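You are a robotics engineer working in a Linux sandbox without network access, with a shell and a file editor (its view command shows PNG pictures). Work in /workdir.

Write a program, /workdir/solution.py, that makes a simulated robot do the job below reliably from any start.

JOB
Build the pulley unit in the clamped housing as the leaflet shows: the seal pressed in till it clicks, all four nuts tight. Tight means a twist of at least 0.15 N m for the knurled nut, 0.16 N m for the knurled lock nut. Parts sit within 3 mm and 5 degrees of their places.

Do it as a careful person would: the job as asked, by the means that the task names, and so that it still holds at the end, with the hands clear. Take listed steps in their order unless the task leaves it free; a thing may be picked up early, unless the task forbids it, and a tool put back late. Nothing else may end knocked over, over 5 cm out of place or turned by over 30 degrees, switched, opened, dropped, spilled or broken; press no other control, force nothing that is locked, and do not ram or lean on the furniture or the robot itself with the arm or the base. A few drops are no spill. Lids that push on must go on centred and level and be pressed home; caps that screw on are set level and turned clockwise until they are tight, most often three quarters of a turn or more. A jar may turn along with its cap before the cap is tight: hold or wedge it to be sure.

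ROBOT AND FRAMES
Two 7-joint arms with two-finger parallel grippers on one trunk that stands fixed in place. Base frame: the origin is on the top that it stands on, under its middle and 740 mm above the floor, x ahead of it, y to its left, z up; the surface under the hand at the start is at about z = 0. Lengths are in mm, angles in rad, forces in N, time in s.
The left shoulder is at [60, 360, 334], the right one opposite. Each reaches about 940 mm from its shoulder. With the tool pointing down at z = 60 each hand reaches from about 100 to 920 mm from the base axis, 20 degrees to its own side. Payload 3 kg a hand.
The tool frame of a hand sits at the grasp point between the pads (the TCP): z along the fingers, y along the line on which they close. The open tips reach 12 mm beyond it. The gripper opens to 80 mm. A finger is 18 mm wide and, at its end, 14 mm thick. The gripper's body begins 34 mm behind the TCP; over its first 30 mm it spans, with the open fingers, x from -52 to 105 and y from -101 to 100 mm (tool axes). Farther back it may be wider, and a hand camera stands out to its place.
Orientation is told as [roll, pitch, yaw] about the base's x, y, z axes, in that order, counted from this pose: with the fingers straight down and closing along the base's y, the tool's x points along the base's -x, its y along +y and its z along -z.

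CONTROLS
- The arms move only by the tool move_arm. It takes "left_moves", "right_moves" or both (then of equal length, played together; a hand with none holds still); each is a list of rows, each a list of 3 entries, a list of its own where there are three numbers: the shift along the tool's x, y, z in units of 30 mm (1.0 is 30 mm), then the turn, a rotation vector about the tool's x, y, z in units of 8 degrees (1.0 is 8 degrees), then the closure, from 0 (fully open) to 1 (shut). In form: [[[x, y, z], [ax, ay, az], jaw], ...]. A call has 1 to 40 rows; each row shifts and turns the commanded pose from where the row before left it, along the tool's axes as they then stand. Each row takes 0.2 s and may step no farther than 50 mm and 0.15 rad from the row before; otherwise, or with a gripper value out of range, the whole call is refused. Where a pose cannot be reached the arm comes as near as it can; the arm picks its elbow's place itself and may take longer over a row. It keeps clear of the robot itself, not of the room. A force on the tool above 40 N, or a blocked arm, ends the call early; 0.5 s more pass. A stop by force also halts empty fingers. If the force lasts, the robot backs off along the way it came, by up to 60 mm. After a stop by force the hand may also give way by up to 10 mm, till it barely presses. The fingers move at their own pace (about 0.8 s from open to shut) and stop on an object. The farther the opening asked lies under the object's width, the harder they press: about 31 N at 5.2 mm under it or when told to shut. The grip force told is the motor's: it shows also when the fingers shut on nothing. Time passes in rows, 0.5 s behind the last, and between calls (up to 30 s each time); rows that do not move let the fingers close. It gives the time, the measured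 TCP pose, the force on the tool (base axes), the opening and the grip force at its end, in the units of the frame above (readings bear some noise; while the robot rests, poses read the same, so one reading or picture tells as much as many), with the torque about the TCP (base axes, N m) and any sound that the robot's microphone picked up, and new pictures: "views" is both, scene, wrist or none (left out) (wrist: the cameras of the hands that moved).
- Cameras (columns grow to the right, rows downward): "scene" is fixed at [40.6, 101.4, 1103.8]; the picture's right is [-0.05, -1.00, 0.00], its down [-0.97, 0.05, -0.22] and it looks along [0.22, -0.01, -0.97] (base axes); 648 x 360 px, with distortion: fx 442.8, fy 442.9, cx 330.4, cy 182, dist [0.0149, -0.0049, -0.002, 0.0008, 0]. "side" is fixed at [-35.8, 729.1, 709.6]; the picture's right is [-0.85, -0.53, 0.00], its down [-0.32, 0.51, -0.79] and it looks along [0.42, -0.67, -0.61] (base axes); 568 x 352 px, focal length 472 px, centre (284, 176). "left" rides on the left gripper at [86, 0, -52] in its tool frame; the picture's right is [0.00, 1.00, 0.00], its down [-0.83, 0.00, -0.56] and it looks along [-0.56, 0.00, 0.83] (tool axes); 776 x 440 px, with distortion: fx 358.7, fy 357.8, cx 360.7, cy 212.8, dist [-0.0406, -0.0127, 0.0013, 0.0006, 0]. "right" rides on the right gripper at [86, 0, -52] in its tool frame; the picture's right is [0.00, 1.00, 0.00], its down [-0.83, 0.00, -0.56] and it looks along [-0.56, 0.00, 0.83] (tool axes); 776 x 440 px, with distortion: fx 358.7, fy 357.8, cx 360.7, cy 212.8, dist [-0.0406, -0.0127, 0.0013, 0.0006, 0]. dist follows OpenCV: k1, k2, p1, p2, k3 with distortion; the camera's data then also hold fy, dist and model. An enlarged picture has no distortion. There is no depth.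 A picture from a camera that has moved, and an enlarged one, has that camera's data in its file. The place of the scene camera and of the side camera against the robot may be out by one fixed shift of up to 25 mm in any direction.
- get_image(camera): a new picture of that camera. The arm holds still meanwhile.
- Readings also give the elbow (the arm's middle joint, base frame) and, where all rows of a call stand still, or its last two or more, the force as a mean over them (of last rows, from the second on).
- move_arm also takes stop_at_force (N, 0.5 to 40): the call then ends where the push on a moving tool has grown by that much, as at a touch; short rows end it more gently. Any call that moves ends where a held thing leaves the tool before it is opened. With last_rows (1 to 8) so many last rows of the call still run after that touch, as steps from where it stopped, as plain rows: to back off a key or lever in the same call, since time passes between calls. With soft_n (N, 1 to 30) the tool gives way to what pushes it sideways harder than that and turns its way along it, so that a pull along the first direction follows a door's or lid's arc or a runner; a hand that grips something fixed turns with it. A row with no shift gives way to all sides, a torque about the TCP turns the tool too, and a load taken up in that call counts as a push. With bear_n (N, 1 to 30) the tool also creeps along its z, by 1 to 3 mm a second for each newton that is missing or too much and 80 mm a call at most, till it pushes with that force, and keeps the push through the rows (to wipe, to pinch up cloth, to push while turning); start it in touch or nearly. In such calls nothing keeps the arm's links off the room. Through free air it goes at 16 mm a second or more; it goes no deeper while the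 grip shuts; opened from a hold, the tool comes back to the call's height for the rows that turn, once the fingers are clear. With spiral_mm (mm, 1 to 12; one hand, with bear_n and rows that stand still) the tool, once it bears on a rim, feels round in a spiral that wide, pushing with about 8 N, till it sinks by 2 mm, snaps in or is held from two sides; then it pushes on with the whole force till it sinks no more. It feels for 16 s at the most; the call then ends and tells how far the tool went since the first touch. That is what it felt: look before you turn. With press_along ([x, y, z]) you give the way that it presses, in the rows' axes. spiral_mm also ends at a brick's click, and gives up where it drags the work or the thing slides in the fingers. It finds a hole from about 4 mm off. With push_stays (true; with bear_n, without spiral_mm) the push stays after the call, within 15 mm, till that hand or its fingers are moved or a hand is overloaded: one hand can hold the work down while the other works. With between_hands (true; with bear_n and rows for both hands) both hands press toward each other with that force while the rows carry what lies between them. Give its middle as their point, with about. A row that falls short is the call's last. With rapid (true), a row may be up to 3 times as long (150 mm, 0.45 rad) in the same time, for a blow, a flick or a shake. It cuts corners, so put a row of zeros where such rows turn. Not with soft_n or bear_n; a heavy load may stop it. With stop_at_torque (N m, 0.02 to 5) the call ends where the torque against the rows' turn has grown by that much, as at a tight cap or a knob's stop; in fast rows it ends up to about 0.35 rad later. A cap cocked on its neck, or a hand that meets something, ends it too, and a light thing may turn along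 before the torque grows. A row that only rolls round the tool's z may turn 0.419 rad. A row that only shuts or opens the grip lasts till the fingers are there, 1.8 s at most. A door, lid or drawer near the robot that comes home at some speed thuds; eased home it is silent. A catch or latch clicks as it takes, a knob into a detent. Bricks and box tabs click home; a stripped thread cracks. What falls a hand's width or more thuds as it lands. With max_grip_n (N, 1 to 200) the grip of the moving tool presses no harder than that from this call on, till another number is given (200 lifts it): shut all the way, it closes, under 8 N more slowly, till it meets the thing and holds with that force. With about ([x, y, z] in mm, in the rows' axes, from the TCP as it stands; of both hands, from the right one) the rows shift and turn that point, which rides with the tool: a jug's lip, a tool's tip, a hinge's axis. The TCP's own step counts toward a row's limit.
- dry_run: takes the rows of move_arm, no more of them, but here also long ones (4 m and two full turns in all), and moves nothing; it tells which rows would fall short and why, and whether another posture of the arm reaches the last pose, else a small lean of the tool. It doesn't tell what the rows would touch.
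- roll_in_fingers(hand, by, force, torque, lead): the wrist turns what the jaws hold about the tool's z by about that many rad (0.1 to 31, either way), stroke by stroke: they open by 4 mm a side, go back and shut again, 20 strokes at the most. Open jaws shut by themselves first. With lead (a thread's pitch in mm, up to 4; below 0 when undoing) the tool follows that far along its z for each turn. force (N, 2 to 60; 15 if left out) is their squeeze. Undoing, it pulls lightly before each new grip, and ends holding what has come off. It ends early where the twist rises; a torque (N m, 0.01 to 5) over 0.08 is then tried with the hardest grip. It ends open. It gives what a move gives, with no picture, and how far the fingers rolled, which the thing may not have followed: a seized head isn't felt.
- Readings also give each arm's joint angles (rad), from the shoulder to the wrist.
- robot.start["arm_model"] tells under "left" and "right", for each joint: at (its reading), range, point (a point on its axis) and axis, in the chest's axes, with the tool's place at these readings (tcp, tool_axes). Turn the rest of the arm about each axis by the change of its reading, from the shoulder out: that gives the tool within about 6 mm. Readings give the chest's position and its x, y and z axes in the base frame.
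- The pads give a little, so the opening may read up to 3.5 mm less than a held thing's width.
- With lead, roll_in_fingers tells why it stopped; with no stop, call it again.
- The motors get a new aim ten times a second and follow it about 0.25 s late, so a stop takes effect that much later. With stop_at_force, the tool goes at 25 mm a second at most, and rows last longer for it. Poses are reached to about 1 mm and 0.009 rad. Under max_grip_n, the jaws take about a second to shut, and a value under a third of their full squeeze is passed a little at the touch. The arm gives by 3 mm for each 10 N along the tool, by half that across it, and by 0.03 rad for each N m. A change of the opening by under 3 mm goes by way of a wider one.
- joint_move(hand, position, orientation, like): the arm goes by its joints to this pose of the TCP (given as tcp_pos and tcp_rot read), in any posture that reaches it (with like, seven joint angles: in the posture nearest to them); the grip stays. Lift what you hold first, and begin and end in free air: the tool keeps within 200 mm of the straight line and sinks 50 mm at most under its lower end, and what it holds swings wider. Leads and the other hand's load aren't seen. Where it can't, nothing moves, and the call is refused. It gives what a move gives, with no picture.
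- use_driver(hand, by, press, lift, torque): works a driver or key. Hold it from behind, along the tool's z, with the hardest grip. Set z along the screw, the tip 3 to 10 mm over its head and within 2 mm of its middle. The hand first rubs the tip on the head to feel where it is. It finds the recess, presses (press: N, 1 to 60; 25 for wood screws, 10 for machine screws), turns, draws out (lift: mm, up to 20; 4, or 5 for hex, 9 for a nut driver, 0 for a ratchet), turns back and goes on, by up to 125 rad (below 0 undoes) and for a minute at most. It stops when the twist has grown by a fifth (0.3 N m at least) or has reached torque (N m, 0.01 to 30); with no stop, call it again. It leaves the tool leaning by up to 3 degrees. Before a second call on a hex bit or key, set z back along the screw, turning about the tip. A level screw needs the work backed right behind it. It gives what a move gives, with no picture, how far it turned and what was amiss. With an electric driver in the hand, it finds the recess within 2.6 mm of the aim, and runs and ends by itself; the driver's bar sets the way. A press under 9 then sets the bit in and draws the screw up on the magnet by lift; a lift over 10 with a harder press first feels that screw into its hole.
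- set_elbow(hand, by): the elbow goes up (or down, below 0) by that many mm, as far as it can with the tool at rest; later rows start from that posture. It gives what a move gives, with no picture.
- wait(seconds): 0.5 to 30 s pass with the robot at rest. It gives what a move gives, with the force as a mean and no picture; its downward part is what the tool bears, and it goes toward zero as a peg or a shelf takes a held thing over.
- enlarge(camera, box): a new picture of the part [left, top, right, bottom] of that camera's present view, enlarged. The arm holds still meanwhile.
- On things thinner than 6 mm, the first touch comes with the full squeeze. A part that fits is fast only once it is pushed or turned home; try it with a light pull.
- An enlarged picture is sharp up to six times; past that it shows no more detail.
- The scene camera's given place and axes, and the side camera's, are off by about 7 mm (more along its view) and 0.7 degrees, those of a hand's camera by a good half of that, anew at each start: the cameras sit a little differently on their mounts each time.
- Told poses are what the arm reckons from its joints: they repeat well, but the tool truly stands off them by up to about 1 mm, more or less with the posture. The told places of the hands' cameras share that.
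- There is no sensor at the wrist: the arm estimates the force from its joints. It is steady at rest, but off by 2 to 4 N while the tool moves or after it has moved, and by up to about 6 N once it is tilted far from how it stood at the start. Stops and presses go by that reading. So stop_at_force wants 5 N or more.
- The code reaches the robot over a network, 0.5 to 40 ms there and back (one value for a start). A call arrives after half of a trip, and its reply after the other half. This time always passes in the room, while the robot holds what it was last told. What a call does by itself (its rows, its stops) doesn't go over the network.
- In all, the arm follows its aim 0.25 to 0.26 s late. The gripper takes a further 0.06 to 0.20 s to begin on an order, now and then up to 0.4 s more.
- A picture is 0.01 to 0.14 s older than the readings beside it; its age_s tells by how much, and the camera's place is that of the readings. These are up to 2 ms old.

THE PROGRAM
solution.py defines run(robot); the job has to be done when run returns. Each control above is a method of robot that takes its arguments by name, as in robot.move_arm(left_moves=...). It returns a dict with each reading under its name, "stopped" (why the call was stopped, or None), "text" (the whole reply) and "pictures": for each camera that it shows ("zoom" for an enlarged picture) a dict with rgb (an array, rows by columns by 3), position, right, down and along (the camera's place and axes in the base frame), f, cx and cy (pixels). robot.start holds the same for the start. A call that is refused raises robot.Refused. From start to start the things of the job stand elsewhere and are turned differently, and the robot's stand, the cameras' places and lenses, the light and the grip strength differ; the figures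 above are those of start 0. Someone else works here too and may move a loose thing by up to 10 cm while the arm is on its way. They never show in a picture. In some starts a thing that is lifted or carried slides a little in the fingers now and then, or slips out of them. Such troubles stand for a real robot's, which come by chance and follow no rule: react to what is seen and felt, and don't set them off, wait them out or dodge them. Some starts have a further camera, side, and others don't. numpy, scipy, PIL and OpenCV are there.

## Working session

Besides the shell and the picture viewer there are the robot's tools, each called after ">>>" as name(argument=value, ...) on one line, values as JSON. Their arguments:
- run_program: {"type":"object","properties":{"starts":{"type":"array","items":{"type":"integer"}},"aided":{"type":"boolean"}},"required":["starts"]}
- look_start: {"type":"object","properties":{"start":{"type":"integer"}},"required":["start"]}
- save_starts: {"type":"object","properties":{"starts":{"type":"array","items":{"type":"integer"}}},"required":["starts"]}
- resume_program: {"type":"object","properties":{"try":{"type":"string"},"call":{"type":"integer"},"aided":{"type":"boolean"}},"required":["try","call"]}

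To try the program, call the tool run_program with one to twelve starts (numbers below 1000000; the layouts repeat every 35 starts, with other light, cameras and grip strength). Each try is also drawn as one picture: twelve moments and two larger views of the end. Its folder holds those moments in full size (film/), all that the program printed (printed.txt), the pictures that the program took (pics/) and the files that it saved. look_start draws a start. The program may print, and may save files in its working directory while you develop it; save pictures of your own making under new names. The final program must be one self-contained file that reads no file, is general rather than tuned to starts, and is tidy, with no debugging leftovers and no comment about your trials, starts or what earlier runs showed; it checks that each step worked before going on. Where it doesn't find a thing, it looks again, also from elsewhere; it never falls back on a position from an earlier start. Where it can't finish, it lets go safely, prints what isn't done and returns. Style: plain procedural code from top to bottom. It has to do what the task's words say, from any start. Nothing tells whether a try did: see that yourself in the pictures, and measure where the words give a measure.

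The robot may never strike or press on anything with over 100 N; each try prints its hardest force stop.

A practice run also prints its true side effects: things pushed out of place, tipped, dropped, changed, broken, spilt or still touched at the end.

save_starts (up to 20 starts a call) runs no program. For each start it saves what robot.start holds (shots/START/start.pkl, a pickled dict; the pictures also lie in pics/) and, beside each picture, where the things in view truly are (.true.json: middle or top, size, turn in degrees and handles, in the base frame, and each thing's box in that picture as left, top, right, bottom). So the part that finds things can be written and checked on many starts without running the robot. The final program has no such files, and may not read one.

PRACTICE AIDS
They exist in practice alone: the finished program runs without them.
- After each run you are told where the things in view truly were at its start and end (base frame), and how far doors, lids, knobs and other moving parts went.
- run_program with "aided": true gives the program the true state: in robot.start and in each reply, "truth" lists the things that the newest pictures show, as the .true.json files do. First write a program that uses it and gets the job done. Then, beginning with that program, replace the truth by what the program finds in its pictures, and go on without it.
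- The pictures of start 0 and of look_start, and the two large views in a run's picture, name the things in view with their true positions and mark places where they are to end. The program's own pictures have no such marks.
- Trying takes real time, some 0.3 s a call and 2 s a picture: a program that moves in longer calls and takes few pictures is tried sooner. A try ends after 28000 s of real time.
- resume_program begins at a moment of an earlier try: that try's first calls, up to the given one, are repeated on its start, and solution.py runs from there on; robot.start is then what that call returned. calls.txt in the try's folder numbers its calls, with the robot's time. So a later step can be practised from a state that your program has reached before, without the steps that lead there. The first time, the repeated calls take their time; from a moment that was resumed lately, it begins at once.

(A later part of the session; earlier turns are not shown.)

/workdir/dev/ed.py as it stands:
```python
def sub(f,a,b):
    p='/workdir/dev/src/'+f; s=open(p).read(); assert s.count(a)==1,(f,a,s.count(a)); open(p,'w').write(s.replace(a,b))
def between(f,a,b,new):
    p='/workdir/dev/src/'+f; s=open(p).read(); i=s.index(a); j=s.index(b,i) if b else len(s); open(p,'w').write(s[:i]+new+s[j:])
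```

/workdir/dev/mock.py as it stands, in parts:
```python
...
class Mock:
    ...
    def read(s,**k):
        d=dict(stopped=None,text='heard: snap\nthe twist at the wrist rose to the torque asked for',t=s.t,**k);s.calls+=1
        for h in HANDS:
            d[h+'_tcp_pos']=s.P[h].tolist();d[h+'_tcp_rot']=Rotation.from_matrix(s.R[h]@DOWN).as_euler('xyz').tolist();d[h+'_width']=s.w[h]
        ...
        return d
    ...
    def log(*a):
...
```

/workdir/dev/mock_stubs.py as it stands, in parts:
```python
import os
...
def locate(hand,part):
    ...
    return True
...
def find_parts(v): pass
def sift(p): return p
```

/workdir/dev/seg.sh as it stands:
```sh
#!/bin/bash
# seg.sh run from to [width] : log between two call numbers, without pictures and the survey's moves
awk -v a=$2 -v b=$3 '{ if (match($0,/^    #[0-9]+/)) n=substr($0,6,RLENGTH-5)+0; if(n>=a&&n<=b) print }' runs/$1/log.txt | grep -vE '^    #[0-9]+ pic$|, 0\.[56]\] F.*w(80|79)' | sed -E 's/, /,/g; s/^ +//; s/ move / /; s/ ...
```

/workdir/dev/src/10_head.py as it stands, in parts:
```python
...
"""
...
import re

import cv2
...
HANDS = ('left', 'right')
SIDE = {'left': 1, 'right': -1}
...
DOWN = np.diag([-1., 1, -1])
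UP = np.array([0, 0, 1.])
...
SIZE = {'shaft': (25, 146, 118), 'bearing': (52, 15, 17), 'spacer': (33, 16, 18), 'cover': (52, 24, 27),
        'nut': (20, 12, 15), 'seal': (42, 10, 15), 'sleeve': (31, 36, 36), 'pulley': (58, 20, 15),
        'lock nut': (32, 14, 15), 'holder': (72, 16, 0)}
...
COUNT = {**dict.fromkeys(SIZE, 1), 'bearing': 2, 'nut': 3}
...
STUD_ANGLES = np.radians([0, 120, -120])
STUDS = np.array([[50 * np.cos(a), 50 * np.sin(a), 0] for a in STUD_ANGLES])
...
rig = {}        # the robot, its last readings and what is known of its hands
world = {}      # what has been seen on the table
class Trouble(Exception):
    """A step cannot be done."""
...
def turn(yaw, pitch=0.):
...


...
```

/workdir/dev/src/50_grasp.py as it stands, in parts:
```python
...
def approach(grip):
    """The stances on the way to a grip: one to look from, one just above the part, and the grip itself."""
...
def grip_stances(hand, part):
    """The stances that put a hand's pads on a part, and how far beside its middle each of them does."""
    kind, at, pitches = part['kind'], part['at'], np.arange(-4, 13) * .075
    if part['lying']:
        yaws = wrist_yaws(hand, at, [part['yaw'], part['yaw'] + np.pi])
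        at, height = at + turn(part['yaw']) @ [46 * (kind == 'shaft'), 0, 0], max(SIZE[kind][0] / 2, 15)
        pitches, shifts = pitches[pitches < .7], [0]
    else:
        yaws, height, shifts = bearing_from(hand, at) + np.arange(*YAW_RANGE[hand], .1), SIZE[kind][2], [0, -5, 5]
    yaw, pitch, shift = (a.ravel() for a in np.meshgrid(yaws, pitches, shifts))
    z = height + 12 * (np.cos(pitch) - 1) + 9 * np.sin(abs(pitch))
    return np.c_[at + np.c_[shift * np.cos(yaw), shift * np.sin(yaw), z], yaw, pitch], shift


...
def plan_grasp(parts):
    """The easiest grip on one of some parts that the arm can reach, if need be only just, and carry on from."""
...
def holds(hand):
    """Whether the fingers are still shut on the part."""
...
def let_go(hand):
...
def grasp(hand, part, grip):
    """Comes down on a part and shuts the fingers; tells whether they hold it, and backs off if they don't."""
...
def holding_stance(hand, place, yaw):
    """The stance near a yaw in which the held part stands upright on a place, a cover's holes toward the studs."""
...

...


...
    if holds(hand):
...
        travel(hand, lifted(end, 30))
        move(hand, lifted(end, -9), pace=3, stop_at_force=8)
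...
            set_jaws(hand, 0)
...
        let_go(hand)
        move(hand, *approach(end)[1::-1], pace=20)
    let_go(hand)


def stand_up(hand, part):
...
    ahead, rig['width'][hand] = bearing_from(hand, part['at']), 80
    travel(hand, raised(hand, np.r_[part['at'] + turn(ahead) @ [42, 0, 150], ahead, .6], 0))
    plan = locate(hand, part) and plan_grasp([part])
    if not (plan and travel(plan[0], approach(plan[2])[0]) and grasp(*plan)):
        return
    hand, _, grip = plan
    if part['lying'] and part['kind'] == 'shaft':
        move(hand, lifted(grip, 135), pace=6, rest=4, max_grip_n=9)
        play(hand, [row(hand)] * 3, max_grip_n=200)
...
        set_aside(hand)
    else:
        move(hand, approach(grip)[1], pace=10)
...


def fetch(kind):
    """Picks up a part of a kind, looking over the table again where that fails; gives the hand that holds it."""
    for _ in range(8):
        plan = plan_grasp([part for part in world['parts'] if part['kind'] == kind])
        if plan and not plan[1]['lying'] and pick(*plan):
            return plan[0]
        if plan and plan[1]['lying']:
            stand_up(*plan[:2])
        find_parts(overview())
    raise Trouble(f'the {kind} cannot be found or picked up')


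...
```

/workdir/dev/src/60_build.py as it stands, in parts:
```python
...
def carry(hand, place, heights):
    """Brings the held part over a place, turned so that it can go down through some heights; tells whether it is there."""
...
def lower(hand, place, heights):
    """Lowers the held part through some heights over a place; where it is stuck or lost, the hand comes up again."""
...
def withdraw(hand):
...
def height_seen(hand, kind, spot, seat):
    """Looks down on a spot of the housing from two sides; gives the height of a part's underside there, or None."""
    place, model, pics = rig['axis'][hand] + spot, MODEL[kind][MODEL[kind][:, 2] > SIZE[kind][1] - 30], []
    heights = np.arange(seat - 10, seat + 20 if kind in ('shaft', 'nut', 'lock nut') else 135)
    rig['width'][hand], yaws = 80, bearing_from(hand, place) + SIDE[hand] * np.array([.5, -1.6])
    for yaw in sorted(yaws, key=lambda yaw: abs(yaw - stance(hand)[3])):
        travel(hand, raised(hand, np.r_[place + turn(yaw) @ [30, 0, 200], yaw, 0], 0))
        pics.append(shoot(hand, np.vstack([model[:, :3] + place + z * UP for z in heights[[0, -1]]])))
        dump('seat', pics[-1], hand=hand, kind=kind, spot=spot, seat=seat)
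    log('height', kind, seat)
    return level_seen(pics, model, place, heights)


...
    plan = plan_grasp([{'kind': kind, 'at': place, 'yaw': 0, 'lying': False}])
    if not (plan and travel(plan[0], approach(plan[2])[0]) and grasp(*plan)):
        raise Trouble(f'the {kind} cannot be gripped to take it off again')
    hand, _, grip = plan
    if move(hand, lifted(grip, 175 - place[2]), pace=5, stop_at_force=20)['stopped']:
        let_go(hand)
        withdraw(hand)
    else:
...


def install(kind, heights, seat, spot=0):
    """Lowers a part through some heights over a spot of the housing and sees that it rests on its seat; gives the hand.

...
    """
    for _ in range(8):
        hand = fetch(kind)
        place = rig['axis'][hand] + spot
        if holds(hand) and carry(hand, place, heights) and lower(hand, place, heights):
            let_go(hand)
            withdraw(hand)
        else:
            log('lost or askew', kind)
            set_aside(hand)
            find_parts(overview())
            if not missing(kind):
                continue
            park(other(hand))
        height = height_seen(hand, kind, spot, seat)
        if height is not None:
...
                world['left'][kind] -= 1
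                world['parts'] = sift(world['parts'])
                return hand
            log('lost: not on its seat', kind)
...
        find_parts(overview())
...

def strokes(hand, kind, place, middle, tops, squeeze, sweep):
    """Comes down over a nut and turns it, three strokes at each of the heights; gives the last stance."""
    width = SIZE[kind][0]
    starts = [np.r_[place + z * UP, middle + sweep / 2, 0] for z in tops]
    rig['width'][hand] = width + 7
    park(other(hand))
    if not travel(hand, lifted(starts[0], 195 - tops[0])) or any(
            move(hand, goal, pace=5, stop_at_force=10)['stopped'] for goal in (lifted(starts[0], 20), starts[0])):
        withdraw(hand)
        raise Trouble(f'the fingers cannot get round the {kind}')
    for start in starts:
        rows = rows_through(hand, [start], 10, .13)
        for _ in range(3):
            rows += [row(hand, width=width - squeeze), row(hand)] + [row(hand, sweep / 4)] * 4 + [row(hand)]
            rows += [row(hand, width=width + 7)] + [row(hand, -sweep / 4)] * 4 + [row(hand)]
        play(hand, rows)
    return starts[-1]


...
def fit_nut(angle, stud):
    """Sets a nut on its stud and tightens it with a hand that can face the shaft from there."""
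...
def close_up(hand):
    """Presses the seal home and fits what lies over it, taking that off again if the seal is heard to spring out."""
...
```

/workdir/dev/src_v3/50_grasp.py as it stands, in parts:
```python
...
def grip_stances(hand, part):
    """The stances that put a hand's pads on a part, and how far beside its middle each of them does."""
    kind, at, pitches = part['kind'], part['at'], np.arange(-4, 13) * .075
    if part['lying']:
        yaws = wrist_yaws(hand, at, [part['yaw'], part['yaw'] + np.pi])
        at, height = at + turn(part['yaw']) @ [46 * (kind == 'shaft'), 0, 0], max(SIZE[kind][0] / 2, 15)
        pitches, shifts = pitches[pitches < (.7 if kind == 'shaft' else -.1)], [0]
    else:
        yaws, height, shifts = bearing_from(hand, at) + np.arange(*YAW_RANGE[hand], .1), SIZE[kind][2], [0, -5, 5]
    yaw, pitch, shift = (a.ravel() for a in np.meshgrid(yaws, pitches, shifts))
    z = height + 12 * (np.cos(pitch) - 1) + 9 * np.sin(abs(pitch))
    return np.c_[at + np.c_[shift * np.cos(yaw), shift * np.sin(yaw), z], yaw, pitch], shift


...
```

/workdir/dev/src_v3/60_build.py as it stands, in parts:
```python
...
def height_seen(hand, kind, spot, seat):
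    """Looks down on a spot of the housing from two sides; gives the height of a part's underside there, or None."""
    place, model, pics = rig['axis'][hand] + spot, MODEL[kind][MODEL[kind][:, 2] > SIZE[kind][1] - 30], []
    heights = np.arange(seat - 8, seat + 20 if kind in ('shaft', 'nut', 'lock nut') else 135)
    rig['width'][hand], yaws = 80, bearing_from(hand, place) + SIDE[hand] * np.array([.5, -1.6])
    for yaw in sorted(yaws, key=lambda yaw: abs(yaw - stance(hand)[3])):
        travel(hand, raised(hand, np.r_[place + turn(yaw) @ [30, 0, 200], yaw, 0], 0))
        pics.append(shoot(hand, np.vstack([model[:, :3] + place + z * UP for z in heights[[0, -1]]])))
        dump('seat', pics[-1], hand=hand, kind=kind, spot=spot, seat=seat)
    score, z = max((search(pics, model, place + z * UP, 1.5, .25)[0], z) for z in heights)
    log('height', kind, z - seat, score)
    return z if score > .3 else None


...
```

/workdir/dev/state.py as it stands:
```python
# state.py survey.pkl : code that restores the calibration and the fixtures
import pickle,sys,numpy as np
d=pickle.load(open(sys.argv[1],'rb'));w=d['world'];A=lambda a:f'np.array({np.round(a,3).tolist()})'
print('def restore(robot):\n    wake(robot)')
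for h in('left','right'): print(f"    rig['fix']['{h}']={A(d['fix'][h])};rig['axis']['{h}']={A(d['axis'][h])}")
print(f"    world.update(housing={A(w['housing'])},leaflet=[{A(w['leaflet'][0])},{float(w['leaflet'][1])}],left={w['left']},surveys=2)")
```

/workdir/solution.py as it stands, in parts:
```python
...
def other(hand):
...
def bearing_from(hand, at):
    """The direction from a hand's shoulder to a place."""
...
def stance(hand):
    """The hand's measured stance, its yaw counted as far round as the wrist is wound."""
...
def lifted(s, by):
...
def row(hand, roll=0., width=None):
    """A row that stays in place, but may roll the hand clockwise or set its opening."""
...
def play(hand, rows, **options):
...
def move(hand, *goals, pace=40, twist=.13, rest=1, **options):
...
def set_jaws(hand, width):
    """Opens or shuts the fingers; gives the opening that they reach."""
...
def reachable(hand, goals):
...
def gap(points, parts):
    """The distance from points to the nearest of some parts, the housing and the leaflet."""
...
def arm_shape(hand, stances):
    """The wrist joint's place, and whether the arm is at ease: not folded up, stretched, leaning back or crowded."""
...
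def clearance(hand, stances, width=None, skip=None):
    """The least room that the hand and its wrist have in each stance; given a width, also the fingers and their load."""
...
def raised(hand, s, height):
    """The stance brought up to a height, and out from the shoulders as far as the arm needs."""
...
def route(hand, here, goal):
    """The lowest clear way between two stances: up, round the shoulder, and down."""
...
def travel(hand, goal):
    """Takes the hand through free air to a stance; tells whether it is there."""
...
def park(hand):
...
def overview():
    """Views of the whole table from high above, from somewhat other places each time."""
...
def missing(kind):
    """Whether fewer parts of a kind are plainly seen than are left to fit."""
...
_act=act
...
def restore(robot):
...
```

```bash
cd /workdir; python - <<'E'
exec(open('/workdir/dev/ed.py').read())
sub('10_head.py',"STUD_ANGLES = ","TIPPING = (-.5, .85)    # the pitches between which a hand tips a part over on the table\nSTUD_ANGLES = ")
sub('50_grasp.py',"pitches[pitches < (.7 if kind == 'shaft' else -.1)], [0]","pitches[pitches < .7], [0]")
between('50_grasp.py','def set_aside(','def fetch(','''def empty_spot(hand, pitches):
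    """A spot in front of the hand's shoulder where it has room, also at some pitches; and the stance for it."""
    options = []
    for x, y, aside in itertools.product(range(380, 461, 20), range(140, 441, 20), (0, -1.5, 1.5)):
        spot = np.array([x, y * SIDE[hand], 0.])
        end = holding_stance(hand, spot, bearing_from(hand, spot) + aside)
        stances = np.array([end, *[[*spot[:2], 18, end[3], pitch] for pitch in pitches]])
        room = min(gap(spot, world['parts']), 120) + 10 * min(clearance(hand, stances).min(), 10)
        if arm_shape(hand, stances)[1].all():
            options.append((20 * abs(aside) - room, spot, stances))
    options.sort(key=lambda option: option[0])
    _, spot, stances = next((option for option in options[:40] if reachable(
        hand, [*route(hand, stance(hand), lifted(option[2][0], 30)), *option[2]])), options[0])
    log('set aside', stances[0], _, clearance(hand, stances))
    return spot, stances[0]


def set_aside(hand, middles=()):
    """Sets down the part that a hand still holds, and tips it a quarter turn for each given height of its middle."""
    if holds(hand):
        spot, end = empty_spot(hand, TIPPING if middles else ())
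        travel(hand, lifted(end, 30))
        move(hand, lifted(end, -9), pace=3, stop_at_force=8)
        for middle in middles:
            grip = np.r_[spot[:2], max(middle, 18), end[3], TIPPING[0]]
            end = np.r_[spot + turn(end[3]) @ [grip[2] - middle, 0, 20], end[3], TIPPING[1]]
            set_jaws(hand, SIZE[rig['load'][hand]['kind']][0] + 8)
            move(hand, lifted(stance(hand), 4), grip, pace=3, twist=.08)
            set_jaws(hand, 0)
            move(hand, lifted(grip, 25), lifted(end, 25), pace=8, twist=.08)
            move(hand, lifted(end, -4), pace=3, stop_at_force=8)
        let_go(hand)
        move(hand, *approach(end)[1::-1], pace=20)
    let_go(hand)


def stand_up(hand, part):
    """Sets a part upright that lies on its side: a ring by tipping it, the shaft by letting it swing down."""
    ahead, rig['width'][hand] = bearing_from(hand, part['at']), 80
    travel(hand, raised(hand, np.r_[part['at'] + turn(ahead) @ [42, 0, 150], ahead, .6], 0))
    plan = locate(hand, part) and plan_grasp([part])
    if not (plan and travel(plan[0], approach(plan[2])[0]) and grasp(*plan)):
        return
    hand, _, grip = plan
    if part['lying'] and part['kind'] == 'shaft':
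        move(hand, lifted(grip, 135), pace=6, rest=4, max_grip_n=9)
        play(hand, [row(hand)] * 3, max_grip_n=200)
        axes = (turn(0, grip[4] - .14 * np.cos(grip[3] - part['yaw'])) @ DOWN).T
        rig['load'][hand].update(at=axes @ (-119 * UP), axes=axes)
        set_aside(hand)
    else:
        move(hand, approach(grip)[1], pace=10)
        set_aside(hand, [SIZE[part['kind']][0] / 2] * part['lying'])


''')
sub('10_head.py',"import re\n","import itertools\nimport re\n")
between('60_build.py','def take_off(','def strokes(','''def take_off(kind, place, turn_over=False):
    """Takes a part off the housing again and sets it aside on the table, if need be on its other face."""
    plan = plan_grasp([{'kind': kind, 'at': place, 'yaw': 0, 'lying': False}])
    if not (plan and travel(plan[0], approach(plan[2])[0]) and grasp(*plan)):
        raise Trouble(f'the {kind} cannot be gripped to take it off again')
    hand, _, grip = plan
    if move(hand, lifted(grip, 175 - place[2]), pace=5, stop_at_force=20)['stopped']:
        let_go(hand)
        withdraw(hand)
    else:
        set_aside(hand, [SIZE[kind][1] / 2, SIZE[kind][0] / 2] * turn_over)


def install(kind, heights, seat, spot=0):
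    """Lowers a part through some heights over a spot of the housing and sees that it rests on its seat; gives the hand.

    A nut that sinks past its seat, which is the start of its thread, is upside down and is turned over.
    """
    for _ in range(8):
        hand = fetch(kind)
        place = rig['axis'][hand] + spot
        if holds(hand) and carry(hand, place, heights) and lower(hand, place, heights):
            let_go(hand)
            withdraw(hand)
        else:
            log('lost or askew', kind)
            set_aside(hand)
            find_parts(overview())
            if not missing(kind):
                continue
            park(other(hand))
        height = height_seen(hand, kind, spot, seat)
        if height is not None:
            sunk = 'nut' in kind and bool(height < seat - 4.5)
            if not sunk and height < seat + (5 if kind in ('shaft', 'nut') else 9):
                world['left'][kind] -= 1
                world['parts'] = sift(world['parts'])
                return hand
            log('lost: not on its seat', kind)
            take_off(kind, place + height * UP, sunk)
        find_parts(overview())
    raise Trouble(f'the {kind} cannot be brought to its seat')


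''')
sub('60_build.py',"np.arange(seat - 8, ","np.arange(seat - 10, ")
E
cat > tmp/exp2.py <<'E'
def tru(cam,name):
    for t in _act('get_image',camera=cam).get('truth',[]):
        if t.get('name')==name and t['centre'][2]<60: log('TRUTH',name,t['centre'],t['tilt'])
NAMES={'nut':'knurled nut','lock nut':'knurled lock nut','seal':'shaft seal','sleeve':'black sleeve'}
_sa=set_aside
def set_aside(hand,*a):
    load=rig['load'][hand];_sa(hand,*a)
    if load: tru(hand,NAMES.get(load['kind']))
def flip(kind,n=2):
    hand=fetch(kind);set_aside(hand,[SIZE[kind][1]/2,SIZE[kind][0]/2][:n]);find_parts(overview())
_press=press_seal;_np=[0]
def press_seal(hand):
    _np[0]+=1
    try: _press(hand)
    except Trouble:
        log('press: no snap');world['latched']=_np[0]>1
def experiment(hand):
    if _np[0]==1: world['latched']=False;log('EXP pop')
def run(robot):
    restore(robot);find_parts(overview())
    flip('nut');fit_nut(STUD_ANGLES[2],STUDS[2])
    flip('lock nut');flip('sleeve',1)
    close_up(install('seal', (175, 163, 111.5), 102))
    for hand in HANDS: park(hand)
E
(python dev/state.py runs/028_start149/survey3.pkl; cat tmp/exp2.py) | dev/mk.sh; python -m py_compile solution.py; sed -i 's/^def set_aside(hand):/def set_aside(hand,*a):/; s/_aside(hand)$/_aside(hand,*a)/' dev/mock_stubs.py; python dev/mock.py 12 2>&1 | tail -8
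```

```text
aside {'kind': 'shaft', 'at': array([420., 200.,   0.]), 'yaw': 0, 'lying': False, 'merit': 1}
The pulley unit is built.
12 714s 331 (8.5, 'spacer', 'left', [411.0, 82.0, 25.0]) nut p-0.15 r46 nut p0.60 r25 sea p0.07 r21 pul p0.07 r48 cpu73
```

>>> resume_program(try="028_start149", call=314, aided=true)

```text
start 149: the program ran to its end; ended at 2309 s after 862 calls; force stops 0; side effects: none; picture: runs/034_start149/film.png
truly, at the start (base frame, mm): shaft middle [472.0, 312.0, 73.0], turned -150.0 degrees; ball bearing middle [143.0, -30.0, 8.0], turned -151.0 degrees; ball bearing middle [286.0, 200.0, 8.0], turned 102.0 degrees; brass spacer middle [331.0, 50.0, 8.0], turned -101.0 degrees; blue cover middle [310.0, -455.0, 12.0], turned 163.0 degrees; black sleeve middle [458.0, -433.0, 18.0], turned 168.0 degrees; belt pulley middle [278.0, 373.0, 10.0], turned -69.0 degrees; knurled nut middle [272.0, -228.0, 6.0], turned -60.0 degrees; knurled nut middle [466.0, -7.0, 6.0], turned 12.0 degrees; knurled nut middle [341.0, -227.0, 6.0], turned -88.0 degrees; shaft seal middle [410.0, -195.0, 5.0], turned 8.0 degrees; knurled lock nut middle [426.0, -348.0, 7.0], turned -134.0 degrees; leaflet middle [632.0, -145.0, 133.0], turned -89.0 degrees; shaft holder middle [420.0, 99.0, 8.0], turned -90.0 degrees
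truly, at the end (base frame, mm): shaft middle [315.0, -76.0, 85.0], turned 91.0 degrees; ball bearing middle [315.0, -76.0, 75.0], turned 92.0 degrees; blue cover middle [328.0, -76.0, 95.0], turned -89.0 degrees; black sleeve middle [315.0, -76.0, 100.0], turned 68.0 degrees; belt pulley middle [315.0, -76.0, 128.0], turned -132.0 degrees; knurled nut middle [290.0, -119.0, 101.0], turned 24.0 degrees; knurled nut middle [290.0, -33.0, 101.0], turned 180.0 degrees; knurled nut middle [365.0, -76.0, 101.0], turned -137.0 degrees; shaft seal middle [315.0, -76.0, 105.0], turned -47.0 degrees; knurled lock nut middle [315.0, -76.0, 146.0], turned 31.0 degrees; shaft holder middle [420.0, 99.0, 8.0], turned -90.0 degrees
```

```bash
cd /workdir; r=$(ls runs | tail -1); dev/seg.sh $r 0 1400 200 | grep -E "^(TRUTH|EXP|grasp|locate|set|level|height|lost|press)|STOP|reach|heard" | cut -c1-150
```

```text
grasp nut right [281.25,-230.75,16.21,0.53,0.15] -0.75 [17.51] 4 0
locate nut 0.84 [284.33,-228.27,0.04,272.56] 0.36 [3.08,2.48,0.04] LYING
locate nut 0.91 [281.4,-231.37,-0.02,276.65] 0.68 [-2.92,-3.1,-0.02] LYING
grasp nut right [281.4,-231.37,16.71,-0.38,0.22] 47.62 [-0.63] 4 0
set aside [379.77,-280.06,16.1,0.24,0.23] -150.53 [29.63,9.46,8.59]
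#56 834 r [380.2,-280.2,16.1,0.25,0.23] F[0,2.3,-0.1] T0.29 w18/21.8 STOP13: force
TRUTH knurled nut [384,-278,6] 180
grasp nut right [383.25,-278.75,15,0.25,0] -8 [28.11] 4 0
locate nut 0.88 [383.7,-277.88,-0.3,0] 0.98 [0.45,0.87,-0.3] 
set aside [379.71,-280.07,14.7,0.24,0] -150.53 [26.14,9.46,8.59]
#114 906 r [379.8,-280,14.6,0.25,0] F[-0.5,1.5,0.7] T0.27 w18/21.7 STOP12: force
TRUTH knurled nut [383,-280,6] 0
grasp nut right [383.25,-280.25,15,0.24,0] -8 [29.11] 4 0
locate nut 0.85 [381.97,-279.95,-0.2,0] 0.88 [-1.28,0.3,-0.2] 
level -1 0.85
height nut 101.5
level 99.5 0.93
height nut 95
level 95 0.9
grasp lock nut right [425.25,-347.75,15,-0.17,0] -7.6 [23.86] 4 0
locate lock nut 0.7 [425.19,-347.43,-0.02,0] 0.62 [-0.06,0.32,-0.02] 
set aside [379.35,-320.08,14.7,0.12,-0] -193.73 [46.09,9.46,8.59]
#217 1165 r [379.6,-319.8,14.6,0.13,-0] F[-0.1,1,1.1] T0.17 w31.5/22.8 STOP12: force
#222 1178 r [390.6,-318.9,19.3,0.12,0.85] F[-0.9,0.9,1.4] T0.15 w31.2/22.6 STOP11: force
TRUTH knurled lock nut [381,-321,7] 180
grasp sleeve right [456.75,-431.75,36,-0.18,0] -7.87 [65.52] 4 0
locate sleeve 0.77 [457.33,-432.34,-0.78,0] 0.79 [0.58,-0.59,-0.78] 
set aside [400.25,-440.06,36.9,-0.23,-0] -191.01 [65.47,9.46,8.59]
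#280 1246 r [400.4,-440.2,36.7,-0.23,-0] F[0.8,1.2,1.6] T0.13 w30.8/22.1 STOP13: force
#285 1258 r [400.1,-439.7,19.8,-0.23,0.85] F[-0.7,0.4,0.8] T0.05 w31/22.2 STOP11: force
TRUTH black sleeve [404,-438,16] 90
grasp seal right [408.75,-194.75,15,1.84,0] -5.2 [22.64] 4 0
locate seal 0.88 [409.55,-193.96,-1.32,0] 0.89 [0.8,0.79,-1.32] 
level -1 0.83
height seal 102
level 102 0.58
#351 1348 r [316.6,-74.1,125,0.84,0.78] F[3,1.5,4.7] T0.13 w35.2/0.1 heard: snap STOP13: force
grasp sleeve right [405,-441,15.5,-0.21,0] -7.96 [48.11] 4 0
locate sleeve 0.68 [402.66,-446.01,0.02,292.41] 0.3 [-2.34,-5.01,0.02] LYING
grasp sleeve right [402.66,-446.01,15.5,-0.22,0] -7.94 [48.5] 4 0
set aside [399.43,-439.87,15.7,-0.23,-0.01] -190.75 [46.18,9.46,8.59]
#361 1369 r [399.6,-439.6,15.7,-0.23,-0.01] F[0.4,1.1,1.7] T0.1 w30.4/21.7 STOP13: force
#366 1381 r [402.5,-441,21.3,-0.22,0.85] F[0.4,3.7,3.2] T0.19 w30.4/21.9 STOP10: force
TRUTH black sleeve [404,-441,18] 180
grasp sleeve right [404.25,-440.75,36,-0.23,0] -8 [66.35] 4 0
locate sleeve 0.78 [403.47,-440.81,-0.66,0] 0.75 [-0.78,-0.06,-0.66] 
level -1 0.75
height sleeve 82.5
level 84.5 0.53
grasp pulley left [276.75,372.25,17.46,0.06,0.38] 7 [38.06] 4 0
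locate pulley 0.82 [278.04,372.96,0.17,-0] 0.63 [1.29,0.71,0.17] 
level 0 0.63
height pulley 118.5
level 118.5 0.7
grasp lock nut right [378.75,-320.75,15,0.12,0] -8 [48] 4 0
locate lock nut 0.76 [379.64,-320.26,-0.35,0] 0.73 [0.89,0.49,-0.35] 
level 0 0.77
height lock nut 147.5
level 137.5 0.73
lost: not on its seat lock nut
grasp lock nut right [314.24,-75.59,153.71,0.84,-0.15] 29.68 [0.21] 4 0
set aside [380.14,-339.99,15.8,0.06,-0.15] -205.88 [44.87,9.46,8.59]
#471 1552 r [380.3,-340.4,15.7,0.06,-0.15] F[0.2,1.2,-0.4] T0.23 w31.2/22.6 STOP13: force
#473 1554 r [381.1,-340.3,19.8,0.06,-0.28] F[2,1.1,-0.2] T0.26 w40.3/0 right hand out of reach,approached as far as the arm can: row 5 (row 5: joint 6
#475 1556 r [381.1,-339.9,21.4,0.06,-0.29] F[2.2,0.5,-0.8] T0.05 w31/21.8 right hand out of reach,approached as far as the arm can: row 1 (row 1: join
#476 1558 r [385.1,-339.8,19.5,0.06,0.1] F[0.8,1.1,-0.1] T0.26 w30.8/21.9 STOP5: force
#481 1573 r [381.7,-339.6,19,0.07,0.85] F[-1,2,1.1] T0.1 w30.6/22.2 STOP11: force
TRUTH knurled lock nut [373,-343,16] 90
grasp lock nut right [373,-351,16,0,0] -7.94 [49] 4 0
locate lock nut 0.92 [372.37,-340.02,0.14,5.84] 0.68 [-0.63,10.98,0.14] LYING
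grasp lock nut right [372.37,-340.02,16,0.06,0] -7.99 [49] 4 0
set aside [379.47,-340.03,16.1,0.06,0] -205.88 [49.1,9.46,8.59]
#535 1630 r [379.8,-339.8,15.6,0.06,0] F[0.7,1.3,-0.3] T0.41 w31/22 STOP12: force
TRUTH knurled lock nut [381,-341,7] 0
grasp lock nut right [378.75,-338.75,15,0.07,0] -8 [48] 4 0
locate lock nut 0.74 [380.18,-340.13,-0.3,0] 0.77 [1.43,-1.38,-0.3] 
level -1 0.83
height lock nut 147.5
level 147.5 0.75
height lock nut 138.5
level 138.5 0.75
EXP pop
grasp lock nut right [314.24,-75.59,162.5,0.84,0] -2.76 [9.51] 4 0
set aside [380.63,-299.88,14.9,0.19,0] -220 [42.42]
#647 1985 r [380.5,-299.6,14.5,0.19,0] F[1.1,2.3,0.8] T0.3 w31.2/22.3 STOP13: force
TRUTH knurled lock nut [380,-300,7] 0
grasp pulley right [314.24,-75.59,133.5,0.84,0] -2.38 [8.77] 4 0
set aside [379.72,-439.93,14.7,-0.24,0] -220 [47.7]
#699 2042 r [380.6,-439.7,15.7,-0.24,0] F[0.3,1.6,1.9] T0.18 w57/22.1 STOP12: force
#748 2086 r [315.9,-73,125,0.84,0.78] F[-0.3,1.5,2.2] T0.05 w34.5/0.1 STOP12: force
press: no snap
grasp pulley right [380.25,-437.75,15,-0.24,0] -8 [48] 4 0
locate pulley 0.9 [380.1,-439.22,-0.66,0] 0.93 [-0.15,-1.47,-0.66] 
level 0 0.78
height pulley 118.5
level 117.5 0.83
grasp lock nut right [377.25,-299.75,15,0.19,0] -8 [40.11] 4 0
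locate lock nut 0.77 [378.8,-299.28,-0.44,0] 0.76 [1.55,0.47,-0.44] 
level -1 0.85
height lock nut 147.5
level 147.5 0.76
height lock nut 138.5
level 138.5 0.76
```

```bash
cd /workdir; awk '{print $4}' runs/034_start149/calls.txt | uniq -c | awk '$2=="dry_run"{printf "%s ",$1}'; echo; grep -E "#(46[6-9]|47[0-9]) " runs/034_start149/log.txt | cut -c1-330; sed -n '/^def empty_spot/,/^def set_aside/p' dev/src/50_grasp.py
```

```text
1 1 1 1 1 1 4 1 1 1 1 1 1 1 1 1 1 1 1 1 1 1 1 1 1 1 1 1 1 1 1 1 1 1 1 1 1 1 1 1 1 1 1 1 1 1 1 1 1 1 1 1 1 1 1 
    #466 1539 move r [313.7, -75.8, 175.4, 0.84, -0.15] F[0.9, 2.5, 0.5] T0.24 w44.7/0.1
    #467 1540 move r [314.6, -75.8, 153.4, 0.84, -0.15] F[0.4, 1.4, 1.1] T0.09 w44.7/0.0
    #468 1542 move r [314.7, -75.8, 153.3, 0.84, -0.15] F[0.3, 1.2, 1.1] T0.09 w31.2/21.8
    #469 1544 move r [314.5, -75.4, 191.2, 0.84, -0.15] F[0.8, 2.0, -1.7] T0.14 w31.2/22.3
    #470 1549 move r [379.6, -340.0, 47.0, 0.07, -0.15] F[-0.5, 1.6, -0.5] T0.13 w31.2/22.1
    #471 1552 move r [380.3, -340.4, 15.7, 0.06, -0.15] F[0.2, 1.2, -0.4] T0.23 w31.2/22.6 stopped in row 13 (right hand): the force on the tool changed by as much as was asked; the commanded pose now lies on the row's line, as far along as the tool got
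    #472 1553 move r [380.4, -340.4, 15.6, 0.06, -0.15] F[0.3, 1.5, 0.0] T0.1 w40.3/0.1
    #473 1554 move r [381.1, -340.3, 19.8, 0.06, -0.28] F[2.0, 1.1, -0.2] T0.26 w40.3/0.0 right hand out of reach, approached as far as the arm can: row 5 (row 5: joint 6 at its end (1 is at the shoulder); short by 1.0 mm and 0.07 rad)
    #474 1556 move r [381.2, -339.8, 19.7, 0.06, -0.28] F[2.1, 1.2, 0.1] T0.03 w31.0/22.1
    #475 1556 move r [381.1, -339.9, 21.4, 0.06, -0.29] F[2.2, 0.5, -0.8] T0.05 w31.0/21.8 right hand out of reach, approached as far as the arm can: row 1 (row 1: joint 4, 6 at its end (1 is at the shoulder); short by 6.0 mm and 0.07 rad)
    #476 1558 move r [385.1, -339.8, 19.5, 0.06, 0.1] F[0.8, 1.1, -0.1] T0.26 w30.8/21.9 stopped in row 5 (right hand): the force on the tool changed by as much as was asked; the commanded pose now lies on the row's line, as far along as the tool got
    #477 1559 move r [385.0, -339.8, 19.4, 0.06, 0.1] F[1.0, 1.3, 0.3] T0.16 w39.6/0.1
    #478 1564 move r [379.8, -339.8, 18.8, 0.07, -0.5] F[1.3, 1.7, -1.0] T0.17 w39.6/0.0
    #479 1565 move r [379.8, -339.8, 18.8, 0.07, -0.5] F[0.9, 1.6, -1.3] T0.14 w30.6/22.2
def empty_spot(hand, pitches):
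    """A spot in front of the hand's shoulder where it has room, also at some pitches; and the stance for it."""
    options = []
    for x, y, aside in itertools.product(range(380, 461, 20), range(140, 441, 20), (0, -1.5, 1.5)):
        spot = np.array([x, y * SIDE[hand], 0.])
        end = holding_stance(hand, spot, bearing_from(hand, spot) + aside)
        stances = np.array([end, *[[*spot[:2], 18, end[3], pitch] for pitch in pitches]])
        room = min(gap(spot, world['parts']), 120) + 10 * min(clearance(hand, stances).min(), 10)
        if arm_shape(hand, stances)[1].all():
            options.append((20 * abs(aside) - room, spot, stances))
    options.sort(key=lambda option: option[0])
    _, spot, stances = next((option for option in options[:40] if reachable(
        hand, [*route(hand, stance(hand), lifted(option[2][0], 30)), *option[2]])), options[0])
    log('set aside', stances[0], _, clearance(hand, stances))
    return spot, stances[0]


def set_aside(hand, middles=()):
```

```bash
cd /workdir; ls; ls dev dev/src; wc -l dev/src/*.py; cat dev/mk.sh; cat dev/ed.py
```

```text
__pycache__
dev
pics
runs
shots
solution.py
start0
tmp
dev:
base.py
core.py
dbg.py
ed.py
fitdev.py
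io_.py
last.sh
mk.sh
mock.py
mock_stubs.py
mont.py
odd.py
off.py
seg.sh
show.sh
src
src_v1
src_v2
src_v3
state.py
truth.py
turns.py

dev/src:
10_head.py
20_motion.py
30_vision.py
40_survey.py
50_grasp.py
60_build.py
  115 dev/src/10_head.py
  196 dev/src/20_motion.py
  133 dev/src/30_vision.py
  139 dev/src/40_survey.py
  191 dev/src/50_grasp.py
  221 dev/src/60_build.py
  995 total
#!/bin/bash
cat /workdir/dev/src/*.py /workdir/dev/dbg.py - > /workdir/solution.py
def sub(f,a,b):
    p='/workdir/dev/src/'+f; s=open(p).read(); assert s.count(a)==1,(f,a,s.count(a)); open(p,'w').write(s.replace(a,b))
def between(f,a,b,new):
    p='/workdir/dev/src/'+f; s=open(p).read(); i=s.index(a); j=s.index(b,i) if b else len(s); open(p,'w').write(s[:i]+new+s[j:])
```

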